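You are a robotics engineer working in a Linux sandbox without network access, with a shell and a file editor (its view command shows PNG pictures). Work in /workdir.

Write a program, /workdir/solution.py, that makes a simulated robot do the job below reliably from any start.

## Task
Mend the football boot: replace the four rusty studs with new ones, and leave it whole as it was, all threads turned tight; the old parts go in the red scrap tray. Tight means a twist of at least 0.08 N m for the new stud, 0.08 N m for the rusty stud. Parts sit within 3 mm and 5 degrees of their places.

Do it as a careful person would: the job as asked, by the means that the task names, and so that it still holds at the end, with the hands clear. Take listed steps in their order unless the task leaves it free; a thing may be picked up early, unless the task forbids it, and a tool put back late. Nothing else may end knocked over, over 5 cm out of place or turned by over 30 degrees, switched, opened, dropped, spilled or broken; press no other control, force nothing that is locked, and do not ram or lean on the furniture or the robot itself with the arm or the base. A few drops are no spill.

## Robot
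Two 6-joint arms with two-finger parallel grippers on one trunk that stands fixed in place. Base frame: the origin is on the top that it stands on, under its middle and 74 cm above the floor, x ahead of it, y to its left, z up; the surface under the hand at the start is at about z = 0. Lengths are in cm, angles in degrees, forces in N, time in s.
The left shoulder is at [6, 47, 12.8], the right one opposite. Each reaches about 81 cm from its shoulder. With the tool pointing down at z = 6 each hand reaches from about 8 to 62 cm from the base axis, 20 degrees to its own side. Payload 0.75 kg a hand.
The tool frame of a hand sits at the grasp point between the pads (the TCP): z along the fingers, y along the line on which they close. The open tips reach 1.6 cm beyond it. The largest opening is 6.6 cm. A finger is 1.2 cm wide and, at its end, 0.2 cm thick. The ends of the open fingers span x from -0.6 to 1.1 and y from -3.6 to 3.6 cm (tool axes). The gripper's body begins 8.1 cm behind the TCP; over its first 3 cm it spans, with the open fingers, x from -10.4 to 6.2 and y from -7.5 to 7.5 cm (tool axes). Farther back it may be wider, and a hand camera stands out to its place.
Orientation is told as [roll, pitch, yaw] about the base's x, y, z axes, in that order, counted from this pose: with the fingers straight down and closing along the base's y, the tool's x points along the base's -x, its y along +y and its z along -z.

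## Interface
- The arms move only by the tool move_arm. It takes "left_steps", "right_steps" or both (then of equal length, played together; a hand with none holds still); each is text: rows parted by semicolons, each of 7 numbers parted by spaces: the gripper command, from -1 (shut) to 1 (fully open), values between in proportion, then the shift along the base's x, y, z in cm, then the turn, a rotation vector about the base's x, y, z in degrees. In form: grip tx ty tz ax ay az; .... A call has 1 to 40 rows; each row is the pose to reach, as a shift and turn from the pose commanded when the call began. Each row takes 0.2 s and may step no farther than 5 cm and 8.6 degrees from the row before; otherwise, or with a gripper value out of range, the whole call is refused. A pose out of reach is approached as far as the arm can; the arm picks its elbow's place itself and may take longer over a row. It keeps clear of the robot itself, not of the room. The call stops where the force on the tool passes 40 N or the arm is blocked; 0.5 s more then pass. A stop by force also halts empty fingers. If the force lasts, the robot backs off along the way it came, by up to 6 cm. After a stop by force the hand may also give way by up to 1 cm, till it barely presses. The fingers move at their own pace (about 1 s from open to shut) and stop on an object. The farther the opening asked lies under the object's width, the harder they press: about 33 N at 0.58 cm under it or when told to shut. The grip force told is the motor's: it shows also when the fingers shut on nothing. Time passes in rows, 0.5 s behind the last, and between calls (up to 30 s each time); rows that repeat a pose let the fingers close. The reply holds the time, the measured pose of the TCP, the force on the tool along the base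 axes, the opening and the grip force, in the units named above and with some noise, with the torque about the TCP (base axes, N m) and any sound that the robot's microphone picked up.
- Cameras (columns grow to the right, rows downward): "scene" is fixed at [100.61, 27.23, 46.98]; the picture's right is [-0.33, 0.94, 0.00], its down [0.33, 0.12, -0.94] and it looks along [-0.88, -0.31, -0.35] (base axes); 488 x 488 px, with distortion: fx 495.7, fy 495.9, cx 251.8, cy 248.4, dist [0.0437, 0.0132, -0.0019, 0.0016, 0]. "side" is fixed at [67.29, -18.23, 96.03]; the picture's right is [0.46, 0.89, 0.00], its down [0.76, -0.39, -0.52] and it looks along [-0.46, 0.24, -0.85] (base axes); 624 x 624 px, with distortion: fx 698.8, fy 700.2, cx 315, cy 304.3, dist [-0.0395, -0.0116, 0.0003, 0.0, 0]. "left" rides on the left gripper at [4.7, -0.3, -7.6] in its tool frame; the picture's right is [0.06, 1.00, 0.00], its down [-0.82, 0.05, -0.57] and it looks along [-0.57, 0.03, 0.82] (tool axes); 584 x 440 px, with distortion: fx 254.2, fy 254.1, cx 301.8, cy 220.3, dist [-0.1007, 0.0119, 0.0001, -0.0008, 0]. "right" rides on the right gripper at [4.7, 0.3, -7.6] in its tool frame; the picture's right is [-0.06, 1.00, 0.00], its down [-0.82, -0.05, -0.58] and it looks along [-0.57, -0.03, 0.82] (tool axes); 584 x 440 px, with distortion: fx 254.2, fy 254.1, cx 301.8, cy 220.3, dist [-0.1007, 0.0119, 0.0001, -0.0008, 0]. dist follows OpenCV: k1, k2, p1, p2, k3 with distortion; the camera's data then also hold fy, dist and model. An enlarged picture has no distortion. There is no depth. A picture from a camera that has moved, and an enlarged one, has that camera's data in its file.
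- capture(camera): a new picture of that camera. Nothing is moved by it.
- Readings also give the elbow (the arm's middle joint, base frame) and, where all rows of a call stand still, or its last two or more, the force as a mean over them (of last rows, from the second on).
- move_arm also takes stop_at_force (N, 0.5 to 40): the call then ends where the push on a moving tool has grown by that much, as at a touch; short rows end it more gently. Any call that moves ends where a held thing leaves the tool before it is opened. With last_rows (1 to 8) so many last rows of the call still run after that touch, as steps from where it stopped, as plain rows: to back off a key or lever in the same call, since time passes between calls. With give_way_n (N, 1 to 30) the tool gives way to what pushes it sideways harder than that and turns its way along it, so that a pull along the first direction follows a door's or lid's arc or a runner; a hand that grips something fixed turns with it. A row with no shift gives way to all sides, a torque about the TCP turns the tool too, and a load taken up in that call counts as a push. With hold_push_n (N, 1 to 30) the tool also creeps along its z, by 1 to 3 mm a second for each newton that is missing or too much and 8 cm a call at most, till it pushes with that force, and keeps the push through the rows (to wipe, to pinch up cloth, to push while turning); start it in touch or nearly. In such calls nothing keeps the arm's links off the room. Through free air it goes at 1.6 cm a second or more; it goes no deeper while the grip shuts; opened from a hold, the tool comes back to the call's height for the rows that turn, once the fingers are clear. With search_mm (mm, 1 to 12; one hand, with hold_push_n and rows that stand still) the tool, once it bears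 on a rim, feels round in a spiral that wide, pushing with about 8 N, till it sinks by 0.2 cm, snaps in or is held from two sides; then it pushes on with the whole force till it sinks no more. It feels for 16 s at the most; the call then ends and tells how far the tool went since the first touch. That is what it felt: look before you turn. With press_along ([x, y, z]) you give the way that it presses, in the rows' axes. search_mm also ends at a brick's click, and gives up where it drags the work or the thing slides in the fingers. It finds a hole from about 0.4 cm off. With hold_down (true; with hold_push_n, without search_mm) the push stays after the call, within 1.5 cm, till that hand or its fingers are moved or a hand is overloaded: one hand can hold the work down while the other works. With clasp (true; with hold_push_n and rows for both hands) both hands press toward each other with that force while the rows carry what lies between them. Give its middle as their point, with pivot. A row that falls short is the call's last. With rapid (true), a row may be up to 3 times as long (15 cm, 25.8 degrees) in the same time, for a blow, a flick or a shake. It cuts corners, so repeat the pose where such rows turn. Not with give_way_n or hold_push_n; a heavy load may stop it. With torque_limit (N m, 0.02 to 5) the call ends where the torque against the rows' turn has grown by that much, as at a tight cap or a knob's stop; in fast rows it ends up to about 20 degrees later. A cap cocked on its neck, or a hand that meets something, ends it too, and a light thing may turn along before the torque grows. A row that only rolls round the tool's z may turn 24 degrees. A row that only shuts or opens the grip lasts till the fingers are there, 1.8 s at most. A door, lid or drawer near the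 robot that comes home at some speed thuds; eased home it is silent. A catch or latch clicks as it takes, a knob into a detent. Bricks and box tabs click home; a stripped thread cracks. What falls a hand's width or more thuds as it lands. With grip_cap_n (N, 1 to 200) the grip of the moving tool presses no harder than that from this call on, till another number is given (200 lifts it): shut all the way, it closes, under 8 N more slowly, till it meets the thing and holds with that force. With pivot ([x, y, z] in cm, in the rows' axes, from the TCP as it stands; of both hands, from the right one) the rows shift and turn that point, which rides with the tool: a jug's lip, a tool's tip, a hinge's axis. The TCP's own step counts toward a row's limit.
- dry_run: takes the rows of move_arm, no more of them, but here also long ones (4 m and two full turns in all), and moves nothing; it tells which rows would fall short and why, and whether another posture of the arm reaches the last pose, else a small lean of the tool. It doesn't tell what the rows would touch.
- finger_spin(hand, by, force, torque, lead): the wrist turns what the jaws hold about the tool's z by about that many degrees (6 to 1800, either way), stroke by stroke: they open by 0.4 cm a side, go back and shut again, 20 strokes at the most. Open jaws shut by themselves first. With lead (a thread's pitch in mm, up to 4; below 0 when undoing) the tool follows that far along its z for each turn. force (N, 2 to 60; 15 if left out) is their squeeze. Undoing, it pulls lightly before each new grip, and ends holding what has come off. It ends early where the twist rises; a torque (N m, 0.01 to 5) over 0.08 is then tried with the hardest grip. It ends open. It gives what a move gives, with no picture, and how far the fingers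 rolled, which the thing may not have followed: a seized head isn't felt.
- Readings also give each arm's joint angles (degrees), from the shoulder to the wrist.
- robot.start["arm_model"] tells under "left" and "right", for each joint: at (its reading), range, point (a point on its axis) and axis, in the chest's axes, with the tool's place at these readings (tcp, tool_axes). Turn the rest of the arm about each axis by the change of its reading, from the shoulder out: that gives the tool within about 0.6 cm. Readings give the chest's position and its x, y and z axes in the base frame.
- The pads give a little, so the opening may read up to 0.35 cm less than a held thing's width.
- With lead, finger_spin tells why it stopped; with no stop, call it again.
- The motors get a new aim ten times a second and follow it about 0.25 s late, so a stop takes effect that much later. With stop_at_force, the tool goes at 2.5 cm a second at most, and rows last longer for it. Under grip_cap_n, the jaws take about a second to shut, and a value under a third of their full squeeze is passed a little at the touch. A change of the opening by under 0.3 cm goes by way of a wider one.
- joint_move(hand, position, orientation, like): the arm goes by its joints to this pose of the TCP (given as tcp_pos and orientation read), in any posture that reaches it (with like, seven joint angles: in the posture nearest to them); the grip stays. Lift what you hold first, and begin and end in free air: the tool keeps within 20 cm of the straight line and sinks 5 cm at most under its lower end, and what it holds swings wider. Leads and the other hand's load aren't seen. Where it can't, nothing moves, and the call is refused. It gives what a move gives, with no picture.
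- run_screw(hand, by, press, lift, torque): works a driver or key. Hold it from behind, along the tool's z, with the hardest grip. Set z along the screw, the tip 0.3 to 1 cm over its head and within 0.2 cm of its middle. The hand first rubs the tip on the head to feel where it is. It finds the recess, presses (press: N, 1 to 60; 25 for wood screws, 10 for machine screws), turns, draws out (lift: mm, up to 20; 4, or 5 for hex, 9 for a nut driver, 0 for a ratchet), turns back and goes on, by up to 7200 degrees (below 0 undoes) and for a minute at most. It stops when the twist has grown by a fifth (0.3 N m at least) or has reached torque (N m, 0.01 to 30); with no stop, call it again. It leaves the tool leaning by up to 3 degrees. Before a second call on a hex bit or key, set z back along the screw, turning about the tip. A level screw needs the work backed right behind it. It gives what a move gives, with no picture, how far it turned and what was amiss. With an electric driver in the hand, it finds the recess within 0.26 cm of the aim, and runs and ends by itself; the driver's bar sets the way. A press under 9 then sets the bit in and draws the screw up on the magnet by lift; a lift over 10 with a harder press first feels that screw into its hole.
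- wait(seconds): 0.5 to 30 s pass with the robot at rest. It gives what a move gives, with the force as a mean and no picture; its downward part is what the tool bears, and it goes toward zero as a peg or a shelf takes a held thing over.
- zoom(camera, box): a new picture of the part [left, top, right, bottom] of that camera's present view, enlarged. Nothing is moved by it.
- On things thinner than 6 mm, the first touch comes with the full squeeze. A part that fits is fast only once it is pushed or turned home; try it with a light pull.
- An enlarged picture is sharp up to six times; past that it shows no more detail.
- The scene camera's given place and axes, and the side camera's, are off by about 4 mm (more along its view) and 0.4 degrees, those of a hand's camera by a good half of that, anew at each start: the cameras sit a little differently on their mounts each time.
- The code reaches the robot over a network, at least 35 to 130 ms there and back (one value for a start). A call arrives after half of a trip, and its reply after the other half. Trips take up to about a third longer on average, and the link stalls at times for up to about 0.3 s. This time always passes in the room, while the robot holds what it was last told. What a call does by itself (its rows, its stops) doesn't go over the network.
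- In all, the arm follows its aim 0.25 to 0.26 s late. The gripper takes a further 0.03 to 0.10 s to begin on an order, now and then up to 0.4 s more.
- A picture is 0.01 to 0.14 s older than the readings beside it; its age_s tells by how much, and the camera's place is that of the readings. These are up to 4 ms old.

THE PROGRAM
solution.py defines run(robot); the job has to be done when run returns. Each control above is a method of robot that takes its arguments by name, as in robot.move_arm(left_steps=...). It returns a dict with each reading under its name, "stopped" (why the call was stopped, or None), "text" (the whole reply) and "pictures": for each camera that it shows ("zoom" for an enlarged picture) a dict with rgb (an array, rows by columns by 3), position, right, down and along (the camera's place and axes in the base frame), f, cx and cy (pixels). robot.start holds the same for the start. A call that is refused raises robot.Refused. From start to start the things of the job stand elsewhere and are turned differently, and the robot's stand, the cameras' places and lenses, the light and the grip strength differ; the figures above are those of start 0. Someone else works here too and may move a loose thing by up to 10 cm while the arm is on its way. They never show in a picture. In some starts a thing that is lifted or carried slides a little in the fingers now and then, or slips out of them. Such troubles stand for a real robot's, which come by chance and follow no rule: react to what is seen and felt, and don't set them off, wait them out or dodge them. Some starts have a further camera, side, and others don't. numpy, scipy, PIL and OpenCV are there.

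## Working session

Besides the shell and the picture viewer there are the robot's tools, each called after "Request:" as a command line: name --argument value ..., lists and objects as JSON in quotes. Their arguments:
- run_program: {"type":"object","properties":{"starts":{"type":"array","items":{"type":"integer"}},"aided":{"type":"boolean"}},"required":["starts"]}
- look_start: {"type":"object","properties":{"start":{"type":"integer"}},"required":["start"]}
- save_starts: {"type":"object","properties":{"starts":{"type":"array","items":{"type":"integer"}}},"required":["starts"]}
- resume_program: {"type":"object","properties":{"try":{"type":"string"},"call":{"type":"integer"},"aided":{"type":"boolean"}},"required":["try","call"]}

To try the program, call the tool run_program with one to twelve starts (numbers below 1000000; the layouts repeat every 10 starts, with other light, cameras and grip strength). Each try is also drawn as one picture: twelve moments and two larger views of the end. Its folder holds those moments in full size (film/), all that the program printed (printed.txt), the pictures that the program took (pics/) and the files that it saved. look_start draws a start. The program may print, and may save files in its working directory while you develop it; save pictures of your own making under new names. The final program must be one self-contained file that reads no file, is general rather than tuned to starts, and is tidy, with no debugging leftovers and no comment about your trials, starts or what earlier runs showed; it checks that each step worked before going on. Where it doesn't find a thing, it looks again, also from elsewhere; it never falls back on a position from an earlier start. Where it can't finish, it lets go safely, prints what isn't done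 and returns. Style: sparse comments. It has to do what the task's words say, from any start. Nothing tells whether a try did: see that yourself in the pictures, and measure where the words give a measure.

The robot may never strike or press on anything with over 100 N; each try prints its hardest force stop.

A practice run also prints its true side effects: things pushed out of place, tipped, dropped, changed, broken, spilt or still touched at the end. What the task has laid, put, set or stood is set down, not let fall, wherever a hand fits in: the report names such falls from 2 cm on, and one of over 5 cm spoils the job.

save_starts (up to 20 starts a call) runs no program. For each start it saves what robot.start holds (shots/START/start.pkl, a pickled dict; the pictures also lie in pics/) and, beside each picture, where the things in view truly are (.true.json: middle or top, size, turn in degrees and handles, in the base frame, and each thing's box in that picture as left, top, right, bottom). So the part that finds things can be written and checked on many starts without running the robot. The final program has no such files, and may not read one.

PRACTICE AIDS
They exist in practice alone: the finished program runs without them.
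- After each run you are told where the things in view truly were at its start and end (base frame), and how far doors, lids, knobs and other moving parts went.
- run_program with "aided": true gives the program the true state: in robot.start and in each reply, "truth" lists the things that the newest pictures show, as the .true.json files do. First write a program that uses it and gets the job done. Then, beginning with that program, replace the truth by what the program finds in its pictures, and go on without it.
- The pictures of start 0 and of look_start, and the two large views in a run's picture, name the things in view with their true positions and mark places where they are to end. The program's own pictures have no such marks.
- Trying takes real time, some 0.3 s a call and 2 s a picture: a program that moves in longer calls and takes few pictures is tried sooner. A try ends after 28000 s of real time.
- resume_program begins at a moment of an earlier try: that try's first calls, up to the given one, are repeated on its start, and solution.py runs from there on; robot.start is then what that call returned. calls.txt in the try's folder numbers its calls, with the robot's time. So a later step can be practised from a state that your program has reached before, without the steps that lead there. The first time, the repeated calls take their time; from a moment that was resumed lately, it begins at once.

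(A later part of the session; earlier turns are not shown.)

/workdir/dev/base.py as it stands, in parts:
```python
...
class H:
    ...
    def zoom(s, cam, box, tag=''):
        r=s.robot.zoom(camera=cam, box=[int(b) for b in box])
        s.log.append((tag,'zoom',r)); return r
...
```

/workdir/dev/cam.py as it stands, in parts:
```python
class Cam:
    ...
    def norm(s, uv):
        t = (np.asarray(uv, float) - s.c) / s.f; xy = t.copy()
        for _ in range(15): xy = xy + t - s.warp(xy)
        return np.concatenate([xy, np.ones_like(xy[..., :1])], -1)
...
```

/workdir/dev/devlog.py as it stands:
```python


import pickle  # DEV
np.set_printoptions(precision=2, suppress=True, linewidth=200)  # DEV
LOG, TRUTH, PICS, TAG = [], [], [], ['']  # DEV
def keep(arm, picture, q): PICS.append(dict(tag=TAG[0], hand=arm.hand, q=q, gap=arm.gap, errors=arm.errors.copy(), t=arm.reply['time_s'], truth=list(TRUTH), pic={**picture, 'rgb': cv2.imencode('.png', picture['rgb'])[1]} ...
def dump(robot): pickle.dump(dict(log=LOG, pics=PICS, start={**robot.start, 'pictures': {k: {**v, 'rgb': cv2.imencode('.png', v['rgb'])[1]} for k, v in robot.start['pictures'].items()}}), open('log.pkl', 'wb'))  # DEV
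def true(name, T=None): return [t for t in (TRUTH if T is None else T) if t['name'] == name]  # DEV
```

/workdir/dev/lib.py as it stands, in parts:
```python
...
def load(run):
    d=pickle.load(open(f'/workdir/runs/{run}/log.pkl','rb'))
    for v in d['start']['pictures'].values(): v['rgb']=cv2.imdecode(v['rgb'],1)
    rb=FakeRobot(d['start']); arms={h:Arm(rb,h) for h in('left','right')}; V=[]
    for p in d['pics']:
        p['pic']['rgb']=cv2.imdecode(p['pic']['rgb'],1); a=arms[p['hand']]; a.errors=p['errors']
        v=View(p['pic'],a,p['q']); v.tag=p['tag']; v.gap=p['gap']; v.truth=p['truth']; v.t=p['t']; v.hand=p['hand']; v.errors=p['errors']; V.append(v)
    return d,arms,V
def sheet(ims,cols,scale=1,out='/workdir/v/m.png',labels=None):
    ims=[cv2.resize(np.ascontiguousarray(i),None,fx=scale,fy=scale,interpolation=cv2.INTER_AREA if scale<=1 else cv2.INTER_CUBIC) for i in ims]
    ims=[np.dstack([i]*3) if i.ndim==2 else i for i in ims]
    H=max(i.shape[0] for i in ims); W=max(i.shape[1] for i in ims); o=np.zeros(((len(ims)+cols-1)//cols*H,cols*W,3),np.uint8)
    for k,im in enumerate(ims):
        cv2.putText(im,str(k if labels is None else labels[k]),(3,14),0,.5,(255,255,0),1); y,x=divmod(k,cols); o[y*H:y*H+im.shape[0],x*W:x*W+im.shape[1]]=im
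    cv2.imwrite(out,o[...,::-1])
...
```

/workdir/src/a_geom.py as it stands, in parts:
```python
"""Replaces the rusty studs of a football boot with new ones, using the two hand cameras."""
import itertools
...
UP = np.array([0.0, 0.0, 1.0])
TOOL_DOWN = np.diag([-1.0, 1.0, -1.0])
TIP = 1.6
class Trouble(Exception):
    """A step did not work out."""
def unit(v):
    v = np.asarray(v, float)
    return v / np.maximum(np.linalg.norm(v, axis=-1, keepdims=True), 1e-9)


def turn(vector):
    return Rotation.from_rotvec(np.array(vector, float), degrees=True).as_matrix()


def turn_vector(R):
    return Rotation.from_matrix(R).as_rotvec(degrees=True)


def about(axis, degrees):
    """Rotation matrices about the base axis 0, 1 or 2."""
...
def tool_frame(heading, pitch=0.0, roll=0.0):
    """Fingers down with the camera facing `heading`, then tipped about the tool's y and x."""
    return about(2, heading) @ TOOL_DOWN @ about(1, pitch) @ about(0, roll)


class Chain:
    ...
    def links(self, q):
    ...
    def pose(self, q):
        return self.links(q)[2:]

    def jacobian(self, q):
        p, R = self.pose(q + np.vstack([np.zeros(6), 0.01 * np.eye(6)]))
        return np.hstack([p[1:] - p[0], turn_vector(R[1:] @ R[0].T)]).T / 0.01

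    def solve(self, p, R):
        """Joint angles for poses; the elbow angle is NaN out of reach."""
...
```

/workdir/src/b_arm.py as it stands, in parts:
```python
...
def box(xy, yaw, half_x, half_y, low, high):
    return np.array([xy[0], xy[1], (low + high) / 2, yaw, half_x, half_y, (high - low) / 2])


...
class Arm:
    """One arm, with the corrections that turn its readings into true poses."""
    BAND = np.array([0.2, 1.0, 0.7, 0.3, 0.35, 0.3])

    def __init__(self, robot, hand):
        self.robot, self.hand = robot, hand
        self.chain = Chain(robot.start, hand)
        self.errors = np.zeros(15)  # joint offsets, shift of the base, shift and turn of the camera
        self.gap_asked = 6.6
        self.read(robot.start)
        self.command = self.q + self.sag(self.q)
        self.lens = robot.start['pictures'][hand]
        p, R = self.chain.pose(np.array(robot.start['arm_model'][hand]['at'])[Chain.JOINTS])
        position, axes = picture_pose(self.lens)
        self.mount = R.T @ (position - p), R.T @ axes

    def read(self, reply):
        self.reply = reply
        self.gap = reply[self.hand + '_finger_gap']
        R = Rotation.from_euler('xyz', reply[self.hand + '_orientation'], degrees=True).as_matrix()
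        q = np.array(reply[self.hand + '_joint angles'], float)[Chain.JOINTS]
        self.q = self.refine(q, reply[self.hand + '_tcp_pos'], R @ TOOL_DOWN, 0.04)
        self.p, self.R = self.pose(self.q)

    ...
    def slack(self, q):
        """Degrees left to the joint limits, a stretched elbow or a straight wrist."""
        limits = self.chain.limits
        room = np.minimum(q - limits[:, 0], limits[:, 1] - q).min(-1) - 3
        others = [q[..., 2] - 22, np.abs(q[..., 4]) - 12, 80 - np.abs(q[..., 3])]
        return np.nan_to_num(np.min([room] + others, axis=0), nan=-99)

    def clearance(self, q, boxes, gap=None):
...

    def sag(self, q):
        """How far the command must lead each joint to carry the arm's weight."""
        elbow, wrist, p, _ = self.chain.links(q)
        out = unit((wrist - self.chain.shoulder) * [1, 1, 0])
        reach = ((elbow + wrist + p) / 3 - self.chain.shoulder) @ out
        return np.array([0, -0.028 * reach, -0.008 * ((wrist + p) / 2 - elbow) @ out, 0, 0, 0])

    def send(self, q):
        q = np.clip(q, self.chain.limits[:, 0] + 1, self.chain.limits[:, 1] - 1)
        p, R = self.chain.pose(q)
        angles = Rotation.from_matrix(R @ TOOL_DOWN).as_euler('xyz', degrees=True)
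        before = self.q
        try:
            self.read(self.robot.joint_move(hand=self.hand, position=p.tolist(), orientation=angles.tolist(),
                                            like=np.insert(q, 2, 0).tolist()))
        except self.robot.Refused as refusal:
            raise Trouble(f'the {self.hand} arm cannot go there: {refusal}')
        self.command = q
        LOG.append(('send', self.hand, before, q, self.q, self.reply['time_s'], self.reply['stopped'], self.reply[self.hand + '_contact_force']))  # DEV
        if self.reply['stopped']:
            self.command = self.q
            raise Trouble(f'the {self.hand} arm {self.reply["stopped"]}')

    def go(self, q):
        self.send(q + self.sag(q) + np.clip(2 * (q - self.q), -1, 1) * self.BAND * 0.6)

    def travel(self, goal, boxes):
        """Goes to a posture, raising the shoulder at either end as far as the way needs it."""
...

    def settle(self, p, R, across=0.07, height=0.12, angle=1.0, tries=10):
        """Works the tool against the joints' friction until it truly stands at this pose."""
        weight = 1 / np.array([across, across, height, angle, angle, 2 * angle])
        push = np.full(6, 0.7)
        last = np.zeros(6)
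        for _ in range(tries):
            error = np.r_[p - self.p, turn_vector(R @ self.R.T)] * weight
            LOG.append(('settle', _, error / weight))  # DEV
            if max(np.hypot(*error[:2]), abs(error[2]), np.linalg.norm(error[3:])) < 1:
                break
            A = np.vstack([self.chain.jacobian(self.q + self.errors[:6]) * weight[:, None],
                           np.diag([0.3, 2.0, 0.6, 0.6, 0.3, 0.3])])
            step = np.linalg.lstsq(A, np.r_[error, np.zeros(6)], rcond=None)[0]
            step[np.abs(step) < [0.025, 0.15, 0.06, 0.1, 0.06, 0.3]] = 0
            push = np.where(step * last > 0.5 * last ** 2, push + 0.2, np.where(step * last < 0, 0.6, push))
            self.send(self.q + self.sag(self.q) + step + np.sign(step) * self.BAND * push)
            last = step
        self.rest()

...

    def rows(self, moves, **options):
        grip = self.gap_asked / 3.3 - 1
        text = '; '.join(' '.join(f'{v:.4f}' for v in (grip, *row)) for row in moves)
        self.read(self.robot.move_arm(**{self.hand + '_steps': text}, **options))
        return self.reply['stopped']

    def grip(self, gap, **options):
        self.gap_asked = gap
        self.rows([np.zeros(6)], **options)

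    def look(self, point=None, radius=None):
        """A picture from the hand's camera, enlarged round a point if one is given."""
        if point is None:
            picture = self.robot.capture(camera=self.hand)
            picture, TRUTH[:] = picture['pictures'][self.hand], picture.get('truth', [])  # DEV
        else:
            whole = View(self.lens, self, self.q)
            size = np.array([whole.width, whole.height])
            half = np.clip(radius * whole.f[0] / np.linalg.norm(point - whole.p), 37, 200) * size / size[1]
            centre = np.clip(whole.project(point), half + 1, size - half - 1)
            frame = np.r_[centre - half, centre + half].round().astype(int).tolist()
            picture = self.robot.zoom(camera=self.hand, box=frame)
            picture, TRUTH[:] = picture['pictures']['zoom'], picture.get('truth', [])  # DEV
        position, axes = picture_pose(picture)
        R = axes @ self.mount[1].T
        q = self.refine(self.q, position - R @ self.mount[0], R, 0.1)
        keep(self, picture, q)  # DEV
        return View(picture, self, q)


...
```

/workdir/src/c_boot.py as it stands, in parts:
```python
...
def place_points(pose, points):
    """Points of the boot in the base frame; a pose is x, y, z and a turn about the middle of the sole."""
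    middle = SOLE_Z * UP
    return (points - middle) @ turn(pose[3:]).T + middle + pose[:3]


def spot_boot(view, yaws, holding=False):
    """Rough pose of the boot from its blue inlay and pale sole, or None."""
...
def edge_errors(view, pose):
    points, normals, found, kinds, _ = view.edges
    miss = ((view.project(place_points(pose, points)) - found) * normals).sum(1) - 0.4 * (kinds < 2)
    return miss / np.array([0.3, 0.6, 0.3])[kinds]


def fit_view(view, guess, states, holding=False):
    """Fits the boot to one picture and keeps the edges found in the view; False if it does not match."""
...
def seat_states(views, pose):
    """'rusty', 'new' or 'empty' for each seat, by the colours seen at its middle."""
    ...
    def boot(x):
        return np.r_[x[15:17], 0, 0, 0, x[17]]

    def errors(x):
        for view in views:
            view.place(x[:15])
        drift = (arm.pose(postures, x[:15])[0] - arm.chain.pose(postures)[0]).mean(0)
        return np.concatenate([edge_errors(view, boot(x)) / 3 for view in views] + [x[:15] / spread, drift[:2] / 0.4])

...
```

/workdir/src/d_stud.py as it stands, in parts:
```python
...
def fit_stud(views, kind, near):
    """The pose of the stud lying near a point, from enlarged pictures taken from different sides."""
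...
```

View /workdir/v/m.png

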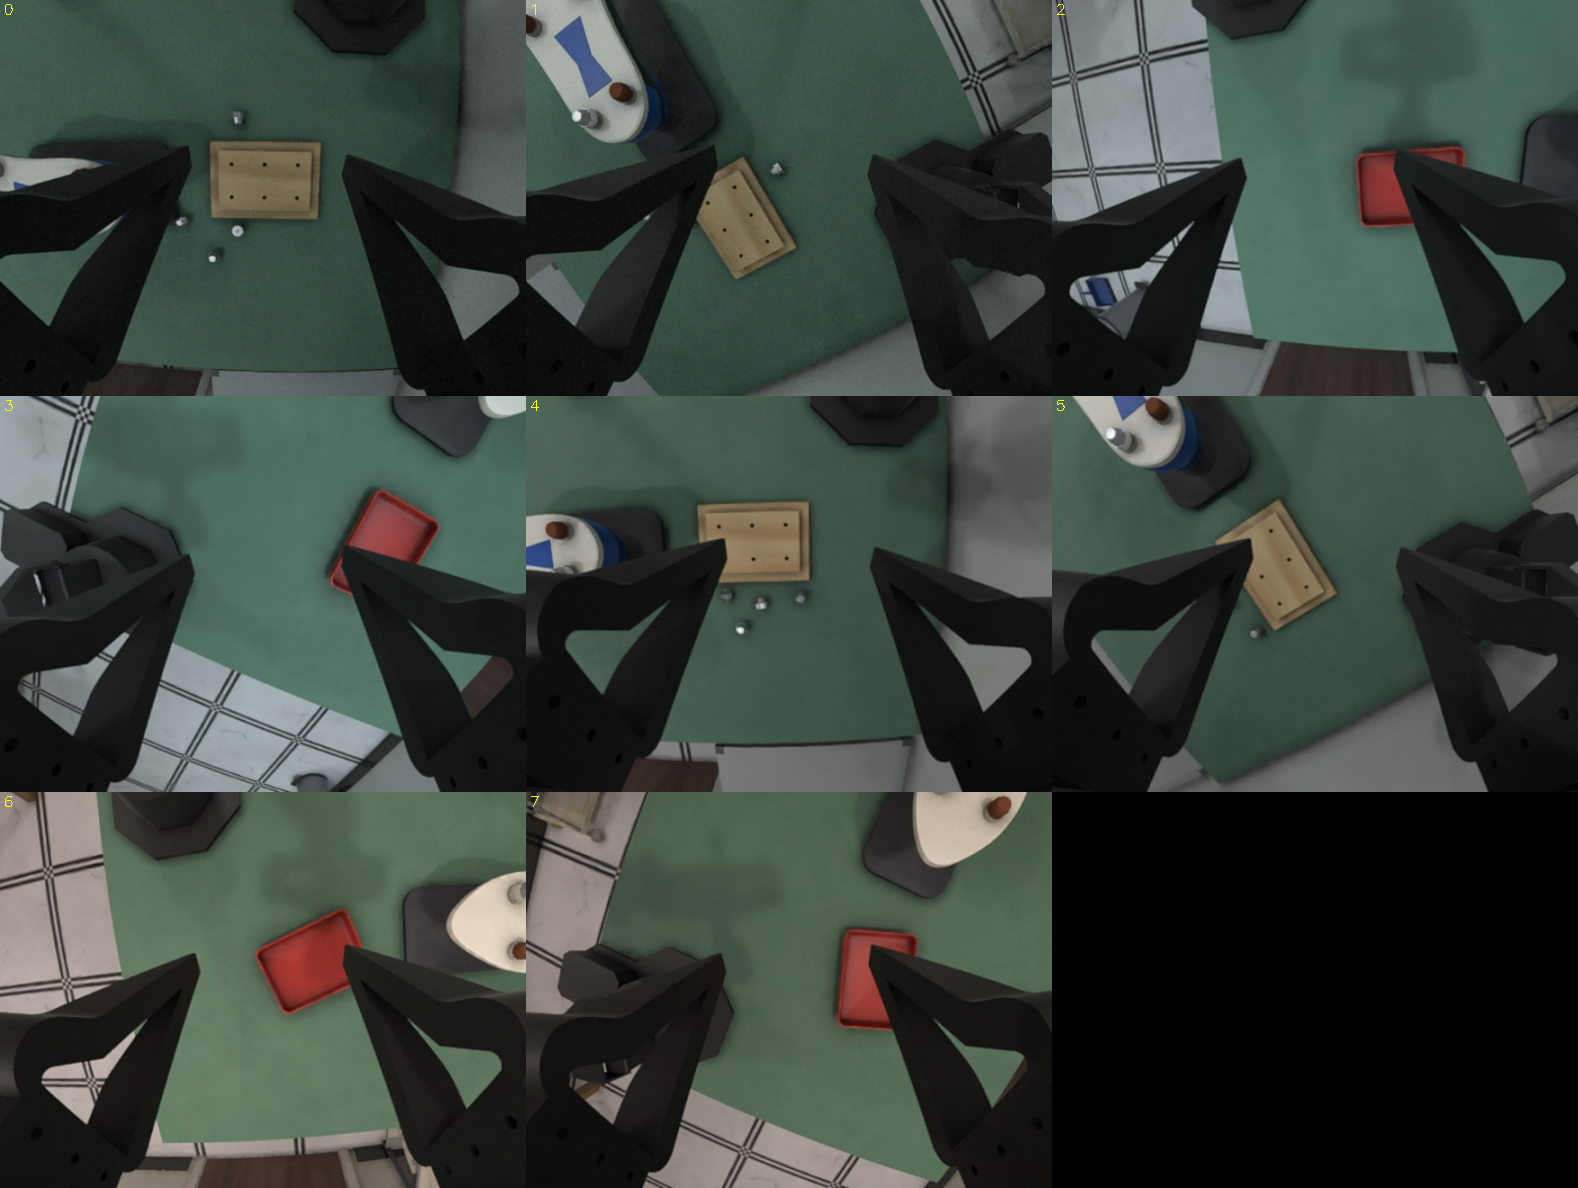

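```bash
cd /workdir; python3 - <<'E'
import re
s=open('src/b_arm.py').read()
s=s.replace("""    BAND = np.array([0.2, 1.0, 0.7, 0.3, 0.35, 0.3])

""","\n")
a=s.index("    def sag(self, q):"); b=s.index("    def send(self, q):")
s=s[:a]+'''    def lead(self, q):
        """How far a command must lead each joint to carry the arm's weight, and to overcome its friction."""
        elbow, wrist, p, _ = self.chain.links(q)
        out = unit((wrist - self.chain.shoulder) * [1, 1, 0])
        reach = ((elbow + wrist + p) / 3 - self.chain.shoulder) @ out
        weight = [0, -0.036 * reach, -0.013 * ((wrist + p) / 2 - elbow) @ out, 0, -0.01 * (p - wrist) @ out, 0]
        return np.array(weight), np.array([0.18, 0.35 + 0.022 * reach, 0.45, 0.2, 0.25, 0.25])

'''+s[b:]
s=s.replace("self.command = self.q + self.sag(self.q)\n","self.white = None\n")
s=s.replace("        self.command = q\n","").replace("            self.command = self.q\n","")
s=s.replace("""        self.send(q + self.sag(q) + np.clip(2 * (q - self.q), -1, 1) * self.BAND * 0.6)
""","""        weight, friction = self.lead(q)
        self.send(q + weight + np.clip(2 * (q - self.q), -1, 1) * friction * 0.7)
""")
a=s.index("    def settle(self"); b=s.index("    def rows(self")
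s=s[:a]+'''    def settle(self, goal, across=0.06, height=0.1, angle=1.0, tries=10):
        """Works the tool against the joints' friction until it truly stands in the pose of this posture."""
        p, R = self.pose(goal)
        scale = np.array([across, across, height, angle, angle, 3 * angle])
        push, last = np.full(6, 0.8), np.zeros(6)
        for attempt in range(tries + 1):
            error = np.r_[p - self.p, turn_vector(R @ self.R.T)] / scale
            LOG.append(('settle', attempt, error * scale))  # DEV
            if attempt == tries or max(np.hypot(*error[:2]), abs(error[2]), np.linalg.norm(error[3:])) < 1:
                return error[:3] * scale[:3]
            A = np.vstack([self.chain.jacobian(self.q + self.errors[:6]) / scale[:, None],
                           np.diag([0.3, 1.0, 0.5, 0.5, 0.3, 0.1])])
            step = np.linalg.lstsq(A, np.r_[error, np.zeros(6)], rcond=None)[0]
            push = np.where(step * last > 0.6 * last ** 2, push + 0.15, np.where(step * last < 0, 0.7, push))
            share = np.clip(step / [0.06, 0.12, 0.12, 0.15, 0.12, 0.6], -1, 1)
            weight, friction = self.lead(self.q)
            self.send(self.q + weight + step + share * friction * np.minimum(push, 1.5))
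            last = step

    def rest(self):
        """Centres the command in the friction, so that the arm does not creep."""
        self.go(self.q)

'''+s[b:]
open('src/b_arm.py','w').write(s)
E
cat > src/e_work.py <<'E'


PARK = np.array([0, -10, 75, 0, 115, 0.0])
OPENING, STROKE = 3.2, 330
COLLAR_GAP = 1.56, 1.85


def refit_boot(views, guess):
    """The boot's pose as the arm meets it here, from pictures taken close together."""
    spread = np.array([1, 1, 0.15, 0.7, 0.7, 3])
    level = np.r_[guess[:2], 0, 0, 0, guess[5]]
    return least_squares(lambda x: np.concatenate([edge_errors(view, x) / 2 for view in views] + [(x - level) / spread]),
                         guess, loss='soft_l1', max_nfev=20).x


def holding(arm, point, depth, R):
    """The posture that has this point between the pads, `depth` short of the tips."""
    return arm.solve(point - R[..., 2] * (TIP - depth), R)


class Bench:
    """What is known of the things on the table, and the ways of looking at them."""

    def __init__(self, robot):
        self.arms = [Arm(robot, 'left'), Arm(robot, 'right')]
        self.boot = self.board = self.tray = None
        self.states = [None] * len(SEATS)
        self.studs = []

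    def seat(self, index):
        return place_points(self.boot, np.r_[SEATS[index], SEAT_Z])

    def boxes(self, leave_out=None):
        boxes = [box((0, 0), 0, 5.5, 5.5, 0, 70)]
        if self.boot is None:
            return boxes + [box((35, 0), 0, 25, 30, 0, 17)]
        xy, yaw = self.boot[:2], self.boot[5]
        boxes += [box(xy, yaw, 5.1, 14.3, 7, SOLE_Z), box(xy, yaw, 7, 12.5, 0, 1),
                  box(place_points(self.boot, np.array([0, 8, 0])), yaw, 2.5, 2.5, 0, 8)]
        boxes += [box(self.seat(i), yaw, 0.9, 0.9, 13, SEAT_Z if state == 'empty' else 16.7)
                  for i, state in enumerate(self.states) if i != leave_out]
        if self.board is not None:
            boxes += [box(self.board, self.board[2], 6, 8.5, 0, 0.9), box(self.board, self.board[2], 4.7, 7.2, 0, 1.7)]
        if self.tray is not None:
            boxes.append(box(self.tray, self.tray[2], 5.5, 7.5, 0, 2.4))
        return boxes + [box(stud.centre, 0, 0.9, 0.9, 0, stud.centre[2] + 1.2)
                        for stud in self.studs if stud is not leave_out]

    def use(self, arm):
        """Gets the other arm out of the way."""
        for other in self.arms:
            if other is not arm and np.abs(other.q - PARK)[:3].max() > 5:
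                other.travel(np.r_[PARK[:5], other.q[5]], self.boxes())

    def picture(self, arm, q, point=None, radius=None):
        arm.travel(q, self.boxes())
        arm.rest()
        return arm.look(point, radius)

    def boot_in(self, view, held=False):
        """Whether the boot is found in a picture, where it was or else anywhere."""
        if self.boot is not None and fit_view(view, self.boot, self.states, held):
            return True
        yaws = range(-180, 180, 6) if self.boot is None else self.boot[5] + np.arange(-42, 43, 6)
        guess = spot_boot(view, yaws, held)
        return guess is not None and fit_view(view, guess, self.states, held)

    def find_boot(self, arm):
        side = np.sign(arm.chain.shoulder[1])
        for x, y, heading in ((28, 6, -10), (33, 14, -60), (24, -2, 30), (38, 20, -120), (25, 25, 0)):
            q = arm.solve(np.array([x, y * side, 30.0]), tool_frame(heading * side, 8))
            if arm.slack(q) > 0:
                view = self.picture(arm, q)
                if self.boot_in(view, arm.gap_asked == 0):
                    self.boot = np.r_[view.boot[:2], 0, 0, 0, view.boot[5]]
                    return
        raise Trouble('the boot is not to be seen')

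    def calibrate(self, arm):
        """Looks at the boot from many sides to learn the arm's errors and what is in the seats."""
        random = np.random.default_rng(0)
        self.use(arm)
        arm.grip(OPENING)
        for _ in range(3):
            self.find_boot(arm)
            lean = turn(np.c_[random.normal(0, 24, (600, 2)), np.zeros(600)])
            R = lean @ about(2, random.uniform(-180, 180, 600)) @ TOOL_DOWN
            aims = place_points(self.boot, np.c_[random.normal((0, 2), 2, (600, 2)), np.full(600, SOLE_Z)])
            postures = arm.solve(aims - R[..., 2] * random.uniform(6, 16, (600, 1)), R)
            postures = postures[arm.slack(postures) > 4]
            postures = postures[arm.clearance(postures, self.boxes()) > 4][:11]
            TAG[0] = 'cal'  # DEV
            views = [self.picture(arm, q) for q in postures[np.argsort(postures[:, 5])]]
            views = [view for view in views if self.boot_in(view)]
            if len(views) < 6:
                continue
            self.boot, _ = calibrate(arm, views)
            seen = seat_states(views, self.boot)
            self.states = [known or state for known, state in zip(self.states, seen)]
            views = [view for view in views if fit_view(view, self.boot, self.states)]
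            if len(views) >= 6:
                self.boot, misfit = calibrate(arm, views)
                print('calibrated', arm.hand, len(views), arm.errors, self.boot, misfit, seen)  # DEV
                if np.median(misfit) < 3 and misfit.max() < 8:
                    arm.white = np.median([view.white for view in views], 0).astype(np.float32)
                    return
        raise Trouble(f'the {arm.hand} camera does not agree with its arm')

    def over_seat(self, arm, index, rise=0.0):
        """The posture for turning a stud, leaning as little as the reach allows, and that lean."""
        point = self.seat(index) + (0.4 + rise) * UP
        out = unit((point - arm.chain.shoulder) * [1, 1, 0])
        leans = np.arange(0, 40, 0.5)
        R = turn(np.outer(leans, np.cross(out, UP))) @ tool_frame(np.degrees(np.arctan2(out[1], out[0])))
        postures = holding(arm, point, 0.1, R)
        k = np.argmax(np.r_[arm.slack(postures)[:-1] > 0, True])
        return postures[k], leans[k]

    def locate_seat(self, arm, index):
        """Looks at the boot from just above a seat, with the wrist turned both ways."""
        for _ in range(4):
            before = self.seat(index)
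            q, _ = self.over_seat(arm, index, 3.5)
            views = []
            TAG[0] = 'seat'  # DEV
            for roll in np.sign(arm.q[5] + 1e-3) * np.array([90, -90, -165, 0, 165]):
                view = self.picture(arm, np.r_[q[:5], roll])
                views += [view] * int(self.boot_in(view, arm.gap_asked == 0))
                if len(views) == 2 or (views and np.hypot(*(views[0].boot - self.boot)[:2]) > 1.5):
                    break
            if not views:
                self.find_boot(arm)
                continue
            self.boot = refit_boot(views, views[-1].boot)
            print('  seat', index, arm.hand, len(views), self.boot, [v.boot - self.boot for v in views], [t['centre'] for t in true('football boot')])  # DEV
            if len(views) == 2 and np.linalg.norm(self.seat(index) - before) < 1.5:
                return views
        raise Trouble('the boot cannot be placed exactly')
E
cat > dev/x2.py <<'E'


def run(robot):
    try: main(robot)
    finally: dump(robot)
def st(a,tag=''):
    r=a.reply; h=a.hand
    print('   %-12s t=%.1f'%(tag,r['time_s']),a.p,'q6 %.0f gap %.2f'%(a.q[5],a.gap),'F',r[h+'_contact_force'],'M',r[h+'_torque'],r['stopped'] or '',[l for l in r['text'].split('\n') if 'sound' in l.lower()])
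def settle(a,q,**k):
    n=len(LOG); e=a.settle(q,**k); S=[l for l in LOG[n:] if l[0]=='settle']; print('      settle',len(S)-1,S[0][2][:3],'->',S[-1][2]); return e
def near(name,P):
    T=true(name); t=min(T,key=lambda t:np.linalg.norm(np.array(t['centre'])-P)) if T else None
    return t and (t['centre'],t['tilt'],t['yaw'])
def take(B,a,i,roll,rise):
    q=B.over_seat(a,i,rise)[0]; q[5]=roll; a.go(q); settle(a,q); a.rest(); a.grip(0); st(a,'gripped')
def main(robot):
    B=Bench(robot); a=B.arms[0]; T=robot.start['truth']
    B.calibrate(a); st(a,'cal'); i=0
    B.locate_seat(a,i)
    q=B.over_seat(a,i,3.5)[0]; q[5]=-165; a.go(q)
    for k in range(7):
        take(B,a,i,-165,0.05*k); a.go(np.r_[a.q[:5],165]); st(a,'turned')
        if k>=3:
            z=a.p[2]; q=a.solve(a.p+1.2*UP,a.R); q[5]=a.q[5]; a.go(q); st(a,'pulled')
            if a.p[2]>z+.6: break
            a.rest()
        a.grip(OPENING)
    B.states[i]='empty'
    a.go(a.solve(a.p+4*UP,a.R)); a.rest(); TAG[0]='held'; a.look(a.p+a.R[:,2]*1.5,2.5)
    R=tool_frame(-60); P=np.array([17,5,0.95]); a.travel(holding(a,P+3*UP,.1,R),B.boxes()); q=holding(a,P+.2*UP,.1,R); a.go(q); settle(a,q); settle(a,holding(a,P-.3*UP,.1,R),tries=3); st(a,'down'); a.rest(); a.grip(OPENING)
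    a.go(holding(a,P+4*UP,.1,R)); a.rest(); a.look(P,2.5); print(near('rusty stud',P))
    P=np.array([t['centre'] for t in true('new stud',T) if t['centre'][2]<5][-1]); h=np.degrees(np.arctan2(*(P-a.chain.shoulder)[1::-1])); TAG[0]='stud'
    V=[B.picture(a,a.solve(P+[0,0,6.5],tool_frame(h+d)),P,2.6) for d in (-130,-10,110)]
    s=fit_stud(V,'new',P); print(s.centre,s.axis,s.match,P,LOG[-1])
    R=tool_frame(h+110); a.go(holding(a,s.centre+2.5*UP,.35,R)); q=holding(a,s.centre,.35,R); a.go(q); settle(a,q); a.rest(); TAG[0]='held'; a.look(s.centre,2.5); a.grip(0); st(a,'picked'); a.look(s.centre,2.5)
    a.go(holding(a,s.centre+4*UP,.35,R)); a.rest(); a.look(a.p+a.R[:,2]*1.25,2.5)
    V=B.locate_seat(a,i); TAG[0]='held'; S=B.seat(i); print('seat',S)
    for h in (0,180,90):
        R=tool_frame(h); q=holding(a,S+5*UP,.35,R)
        if a.slack(q)>0: a.go(q); a.rest(); a.look(a.p+a.R[:,2]*1.25,2.5)
    R=tool_frame(0)
    for dx,dy in ((0,0),(0,.15),(0,-.15),(.15,0),(-.15,0),(0,.25),(0,-.25),(.25,0),(-.25,0),(0,.35),(0,-.35),(.35,0),(-.35,0),(0,.5),(0,0)):
        C=S+[dx,dy,.9]; print('offset',dx,dy); q=holding(a,C+.45*UP,.35,R); a.go(q); settle(a,q); st(a,'above')
        for k in range(3):
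            a.settle(holding(a,np.r_[C[:2],a.p[2]-1.25-.45],.35,R),tries=1); st(a,'press')
        a.look(a.p+a.R[:,2]*1.25,2.5); print('      ',near('new stud',C))
        if (dx,dy)==(0,0) and 'done' in dir(): break
        done=1
        a.go(holding(a,C+1.2*UP,.35,R)); st(a,'lifted')
    a.rest(); a.grip(OPENING); B.states[i]='new'
    for k in range(7):
        q=B.over_seat(a,i,max(.3-.08*k,0))[0]; q[5]=165; a.go(q); settle(a,q); a.rest(); a.grip(0); st(a,'gripped')
        stop=a.rows([[0,0,0,*(a.chain.pose(a.q)[1][:,2]*d)] for d in np.linspace(0,330,15)[1:]],torque_limit=.15); st(a,'turned')
        if stop and k>2: break
        a.grip(OPENING)
    for k in range(4):
        a.rows([[0,0,0,*(a.chain.pose(a.q)[1][:,2]*10)]]*3); st(a,'extra')
    a.grip(OPENING); a.go(a.solve(a.p+4*UP,a.R)); a.look(); print(near('new stud',S))
E
cat > dev/mk.sh <<'E'
#!/bin/bash
# usage: mk.sh [extra dev files]  -> dev solution ; mk.sh final -> stripped
cd /workdir
if [ "$1" = final ]; then cat src/[a-z]_*.py | grep -v '# DEV$' > solution.py; else cat src/a_geom.py dev/devlog.py $(ls src/[b-z]_*.py) "$@" > solution.py; fi
python3 -m py_compile solution.py && wc -l solution.py
E
chmod +x dev/mk.sh; python3 - <<'E'
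s=open('/workdir/src/b_arm.py').read()
s=s.replace("""            picture = self.robot.capture(camera=self.hand)
            picture, TRUTH[:] = picture['pictures'][self.hand], picture.get('truth', [])  # DEV
""","""            reply = self.robot.capture(camera=self.hand)
            picture = reply['pictures'][self.hand]
""").replace("""            picture = self.robot.zoom(camera=self.hand, box=frame)
            picture, TRUTH[:] = picture['pictures']['zoom'], picture.get('truth', [])  # DEV
""","""            reply = self.robot.zoom(camera=self.hand, box=frame)
            picture = reply['pictures']['zoom']
        TRUTH[:] = reply.get('truth', [])  # DEV
""")
open('/workdir/src/b_arm.py','w').write(s)
E
dev/mk.sh dev/x2.py
```

```text
851 solution.py
```

Request:
run_program --starts '[0]' --aided true

```text
start 0: the program crashed; ended at 177 s after 150 calls; force stops 1, the hardest at 40 N; side effects: fb stud5 is still touched; picture: runs/017_start0/film.png
truly, at the start (base frame, cm): new stud middle [20.9, 24.9, 1.1], turned 39.0 degrees; new stud middle [34.3, 9.8, 15.1], turned -90.0 degrees; new stud middle [38.3, 25.2, 1.1], turned -61.0 degrees; new stud middle [37.7, 16.6, 1.1], turned -144.0 degrees; new stud middle [29.0, -8.2, 15.1], turned -90.0 degrees; new stud middle [40.6, 32.3, 1.1], turned 68.0 degrees; rusty stud middle [29.7, 9.8, 14.9], turned -90.0 degrees; rusty stud middle [28.8, -2.6, 14.9], turned -90.0 degrees; rusty stud middle [35.5, -2.6, 14.9], turned -90.0 degrees; rusty stud middle [34.9, -8.2, 14.9], turned -90.0 degrees; scrap top [29.2, -26.3, 0.4], turned -83.0 degrees; football boot middle [32.0, -0.7, 7.3], turned -90.0 degrees; stud board middle [31.0, 27.8, 0.9], turned -90.0 degrees; red scrap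 tray middle [29.2, -26.3, 1.2], turned -83.0 degrees
truly, at the end (base frame, cm): new stud middle [20.9, 24.9, 1.1], turned 39.0 degrees; new stud middle [34.4, 9.8, 15.1], turned -90.0 degrees; new stud middle [38.3, 25.2, 1.1], turned -61.0 degrees; new stud middle [37.7, 16.6, 1.1], turned -144.0 degrees; new stud middle [29.0, -8.2, 15.1], turned -90.0 degrees; new stud middle [29.8, 9.8, 15.6], turned -19.0 degrees; rusty stud middle [17.5, 4.7, 0.9], turned -45.0 degrees; rusty stud middle [28.8, -2.6, 14.9], turned -90.0 degrees; rusty stud middle [35.5, -2.6, 14.9], turned -90.0 degrees; rusty stud middle [34.9, -8.2, 14.9], turned -90.0 degrees; scrap top [29.2, -26.3, 0.4], turned -83.0 degrees; football boot middle [32.0, -0.7, 7.3], turned -90.0 degrees; stud board middle [31.0, 27.8, 0.9], turned -90.0 degrees; red scrap tray middle [29.2, -26.3, 1.2], turned -83.0 degrees
 0 0
      settle 0 [-0.03  0.02 -0.  ] -> [-0.03  0.02 -0.    0.22  0.11 -0.26]
   above        t=165.6 [29.6   9.92 17.11] q6 58 gap 1.63 F [3.1, -4.9, 3.5] M [0.18, 0.22, 0.04]  []
   press        t=166.4 [29.52  9.92 16.83] q6 58 gap 1.63 F [2.7, -3.2, 12.1] M [0.35, 0.18, -0.02]  []
   press        t=167.2 [29.51  9.93 16.82] q6 58 gap 1.63 F [1.9, -4.7, 15.3] M [0.49, 0.18, -0.03]  []
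   press        t=167.9 [29.51  9.93 16.82] q6 58 gap 1.63 F [-0.5, -1.7, 12.7] M [0.35, 0.06, -0.08]  []
       ([29.7, 9.8, 15.6], 0, -17.0)
   lifted       t=168.9 [29.59  9.93 17.15] q6 58 gap 1.63 F [-1.1, 2.6, -6.1] M [-0.26, -0.1, 0.02]  []
offset 0 0.15
      settle 2 [0.02 0.12 0.15] -> [-0.03  0.01  0.03 -0.05 -0.01  0.09]
   above        t=171.3 [29.6  10.07 17.07] q6 58 gap 1.63 F [4.6, -7.9, 0.3] M [-0.12, 0.05, 0.07]  []
   press        t=172.2 [29.54  9.96 16.83] q6 58 gap 1.63 F [3.7, -5.6, 11.7] M [0.32, 0.14, 0.0]  []
   press        t=172.9 [29.54  9.97 16.83] q6 58 gap 1.63 F [2.5, -6.3, 16.0] M [0.41, 0.18, 0.02]  []
   press        t=173.7 [29.54  9.96 16.83] q6 58 gap 1.63 F [2.0, -6.1, 15.2] M [0.36, 0.16, 0.03]  []
       ([29.7, 9.8, 15.6], 1, -16.0)
   lifted       t=174.7 [29.53 10.08 17.66] q6 58 gap 1.63 F [-2.7, 3.7, -5.0] M [-0.23, -0.13, 0.02]  []
offset 0 -0.15
      settle 1 [-0.07  0.01 -0.35] -> [-0.03 -0.   -0.07  0.25  0.12  0.17]
   above        t=176.3 [29.6   9.79 17.18] q6 58 gap 1.63 F [1.4, -0.8, 3.1] M [0.05, 0.04, -0.02]  []
Traceback (most recent call last):
  File "solution.py", line 797, in run
    try: main(robot)
         ~~~~^^^^^^^
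  File "solution.py", line 838, in main
    a.settle(holding(a,np.r_[C[:2],a.p[2]-1.25-.45],.35,R),tries=1); st(a,'press')
    ~~~~~~~~^^^^^^^^^^^^^^^^^^^^^^^^^^^^^^^^^^^^^^^^^^^^^^^^^^^^^^^
  File "solution.py", line 262, in settle
    self.send(self.q + weight + step + share * friction * np.minimum(push, 1.5))
    ~~~~~~~~~^^^^^^^^^^^^^^^^^^^^^^^^^^^^^^^^^^^^^^^^^^^^^^^^^^^^^^^^^^^^^^^^^^^
  File "solution.py", line 218, in send
    raise Trouble(f'the {self.hand} arm {self.reply["stopped"]}')
<run_path>.Trouble: the left arm stopped (left hand): the force on the tool passed its limit at 40 N (the readings are from after the stop); the commanded pose is now the measured one
```

```bash
cd /workdir; head -75 runs/017_start0/printed.txt | cut -c1-200; tail -5 runs/017_start0/calls.txt | cut -c1-250; cat > dev/t5.py <<'E'
exec(open('dev/lib.py').read())
d,arms,V=load(sys.argv[1]); ims=[v.rgb for v in V if v.tag in sys.argv[2].split(',')]
a,b=(int(sys.argv[3]),int(sys.argv[4])) if len(sys.argv)>3 else (0,99)
print(len(ims),ims[0].shape); sheet(ims[a:b],4,float(sys.argv[5]) if len(sys.argv)>5 else .6)
E
python3 dev/t5.py 017_start0 held
```

```text
calibrated left 11 [ 0.67  0.71  0.41 -1.89  0.18 -0.51  0.01 -0.03  0.46  0.12 -0.16 -0.11 -0.31 -0.12  0.02] [31.78 -0.56  0.    0.    0.   -0.11] [0.78 0.66 0.62 0.71 0.53 0.75 0.8  0.7  0.84 0.79 
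   cal          t=35.4 [35.96  4.58 22.2 ] q6 148 gap 3.18 F [-2.5, 2.5, -3.4] M [-0.16, -0.09, 0.1]  []
  seat 0 left 2 [31.76 -0.58 -0.02  0.32  0.49 -0.13] [array([ 0.02, -0.  , -0.02, -0.79,  0.35, -0.17]), array([ 0.  ,  0.  ,  0.1 , -0.54, -0.76,  0.02])] [[32.0, -0.7, 7.3]]
      settle 1 [-0.    0.06 -0.28] -> [-0.    0.01 -0.08  0.28  0.11  0.06]
   gripped      t=49.4 [29.55  9.91 16.53] q6 -165 gap 1.63 F [-0.4, 1.1, 0.1] M [-0.13, 0.04, 0.01]  []
   turned       t=54.4 [29.56  9.88 16.63] q6 165 gap 1.63 F [2.1, -3.0, 2.3] M [0.1, 0.44, -0.02]  []
      settle 0 [-0.04 -0.    0.02] -> [-0.04 -0.    0.02  0.11  0.17 -0.07]
   gripped      t=62.4 [29.56  9.91 16.51] q6 -165 gap 1.63 F [0.7, -0.5, 0.1] M [0.04, 0.12, -0.06]  []
   turned       t=67.3 [29.54  9.86 16.58] q6 165 gap 1.63 F [4.6, -7.2, 3.6] M [0.1, 0.26, -0.07]  []
      settle 0 [-0.   -0.05 -0.02] -> [-0.   -0.05 -0.02  0.02  0.08  0.17]
   gripped      t=75.3 [29.53  9.94 16.59] q6 -165 gap 1.63 F [0.0, -0.8, -1.8] M [0.0, 0.07, -0.02]  []
   turned       t=80.3 [29.54  9.89 16.69] q6 165 gap 1.63 F [4.9, -7.9, 7.7] M [0.25, 0.39, -0.05]  []
      settle 0 [ 0.03 -0.04 -0.03] -> [ 0.03 -0.04 -0.03 -0.05 -0.1  -0.35]
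   gripped      t=88.3 [29.5   9.94 16.65] q6 -165 gap 1.63 F [0.2, 0.0, 0.0] M [0.01, 0.03, -0.01]  []
   turned       t=93.2 [29.54  9.91 16.72] q6 165 gap 1.63 F [6.2, -6.9, 7.7] M [0.19, 0.42, -0.05]  []
   pulled       t=94.1 [29.55  9.95 16.83] q6 165 gap 1.63 F [-5.0, 7.2, -28.2] M [-0.39, -0.12, 0.0]  []
      settle 1 [-0.02 -0.02  0.16] -> [-0.02 -0.02  0.03 -0.01  0.11 -0.13]
   gripped      t=103.7 [29.54  9.91 16.66] q6 -165 gap 1.63 F [0.6, -0.9, 0.5] M [0.01, 0.05, 0.0]  []
   turned       t=108.6 [29.58  9.85 16.76] q6 165 gap 1.63 F [4.3, -7.3, 8.2] M [0.22, 0.25, -0.05]  []
   pulled       t=109.5 [29.59  9.86 17.73] q6 165 gap 1.63 F [-0.8, 1.5, -5.2] M [-0.22, -0.11, 0.0]  []
      settle 1 [-0.01  0.1  -0.26] -> [ 0.02  0.03 -0.05  0.24  0.05  0.05]
      settle 3 [ 0.02  0.03 -0.55] -> [ 0.    0.04 -0.31  0.41  0.12  0.07]
   down         t=119.9 [17.    4.96  2.46] q6 16 gap 1.63 F [-1.8, 2.9, 12.1] M [0.37, 0.08, -0.02]  []
([17.5, 4.7, 0.9], 0, -45.0)
[40.16 32.42  0.83] [0. 0. 1.] 0.7780015849891815 [40.6 32.3  1.1] ('fit', [(np.float64(0.84), 0), (np.float64(0.69), 111), (np.float64(0.68), 111), (np.float64(0.56), 90)])
      settle 2 [-0.06 -0.   -0.24] -> [-0.06  0.01 -0.05  0.23  0.12  0.01]
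   picked       t=141.6 [40.22 32.41  2.13] q6 110 gap 1.63 F [0.8, -0.7, -0.7] M [0.1, 0.12, -0.01]  []
  seat 0 left 2 [31.77 -0.57  0.02 -0.24  0.6  -0.25] [array([ 0.03, -0.01, -0.06, -0.67,  0.24, -0.23]), array([ 0.01, -0.02,  0.07, -0.44,  0.01,  0.15])] [[32.0, -0.7, 7.3]]
seat [29.57  9.94 14.5 ]
offset 0 0
      settle 0 [-0.03  0.02 -0.  ] -> [-0.03  0.02 -0.    0.22  0.11 -0.26]
   above        t=165.6 [29.6   9.92 17.11] q6 58 gap 1.63 F [3.1, -4.9, 3.5] M [0.18, 0.22, 0.04]  []
   press        t=166.4 [29.52  9.92 16.83] q6 58 gap 1.63 F [2.7, -3.2, 12.1] M [0.35, 0.18, -0.02]  []
   press        t=167.2 [29.51  9.93 16.82] q6 58 gap 1.63 F [1.9, -4.7, 15.3] M [0.49, 0.18, -0.03]  []
   press        t=167.9 [29.51  9.93 16.82] q6 58 gap 1.63 F [-0.5, -1.7, 12.7] M [0.35, 0.06, -0.08]  []
       ([29.7, 9.8, 15.6], 0, -17.0)
   lifted       t=168.9 [29.59  9.93 17.15] q6 58 gap 1.63 F [-1.1, 2.6, -6.1] M [-0.26, -0.1, 0.02]  []
offset 0 0.15
      settle 2 [0.02 0.12 0.15] -> [-0.03  0.01  0.03 -0.05 -0.01  0.09]
   above        t=171.3 [29.6  10.07 17.07] q6 58 gap 1.63 F [4.6, -7.9, 0.3] M [-0.12, 0.05, 0.07]  []
   press        t=172.2 [29.54  9.96 16.83] q6 58 gap 1.63 F [3.7, -5.6, 11.7] M [0.32, 0.14, 0.0]  []
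   press        t=172.9 [29.54  9.97 16.83] q6 58 gap 1.63 F [2.5, -6.3, 16.0] M [0.41, 0.18, 0.02]  []
   press        t=173.7 [29.54  9.96 16.83] q6 58 gap 1.63 F [2.0, -6.1, 15.2] M [0.36, 0.16, 0.03]  []
       ([29.7, 9.8, 15.6], 1, -16.0)
   lifted       t=174.7 [29.53 10.08 17.66] q6 58 gap 1.63 F [-2.7, 3.7, -5.0] M [-0.23, -0.13, 0.02]  []
offset 0 -0.15
      settle 1 [-0.07  0.01 -0.35] -> [-0.03 -0.   -0.07  0.25  0.12  0.17]
   above        t=176.3 [29.6   9.79 17.18] q6 58 gap 1.63 F [1.4, -0.8, 3.1] M [0.05, 0.04, -0.02]  []
Traceback (most recent call last):
  File "solution.py", line 797, in run
    try: main(robot)
         ~~~~^^^^^^^
  File "solution.py", line 838, in main
    a.settle(holding(a,np.r_[C[:2],a.p[2]-1.25-.45],.35,R),tries=1); st(a,'press')
    ~~~~~~~~^^^^^^^^^^^^^^^^^^^^^^^^^^^^^^^^^^^^^^^^^^^^^^^^^^^^^^^
  File "solution.py", line 262, in settle
    self.send(self.q + weight + step + share * friction * np.minimum(push, 1.5))
    ~~~~~~~~~^^^^^^^^^^^^^^^^^^^^^^^^^^^^^^^^^^^^^^^^^^^^^^^^^^^^^^^^^^^^^^^^^^^
  File "solution.py", line 218, in send
    raise Trouble(f'the {self.hand} arm {self.reply["stopped"]}')
<run_path>.Trouble: the left arm stopped (left hand): the force on the tool passed its limit at 40 N (the readings are from after the stop); the commanded pose is now the measured one
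146 173.8 s zoom
147 174.7 s joint_move
148 175.5 s joint_move
149 176.3 s joint_move
150 177.3 s joint_move
10 (443, 584, 3)
```

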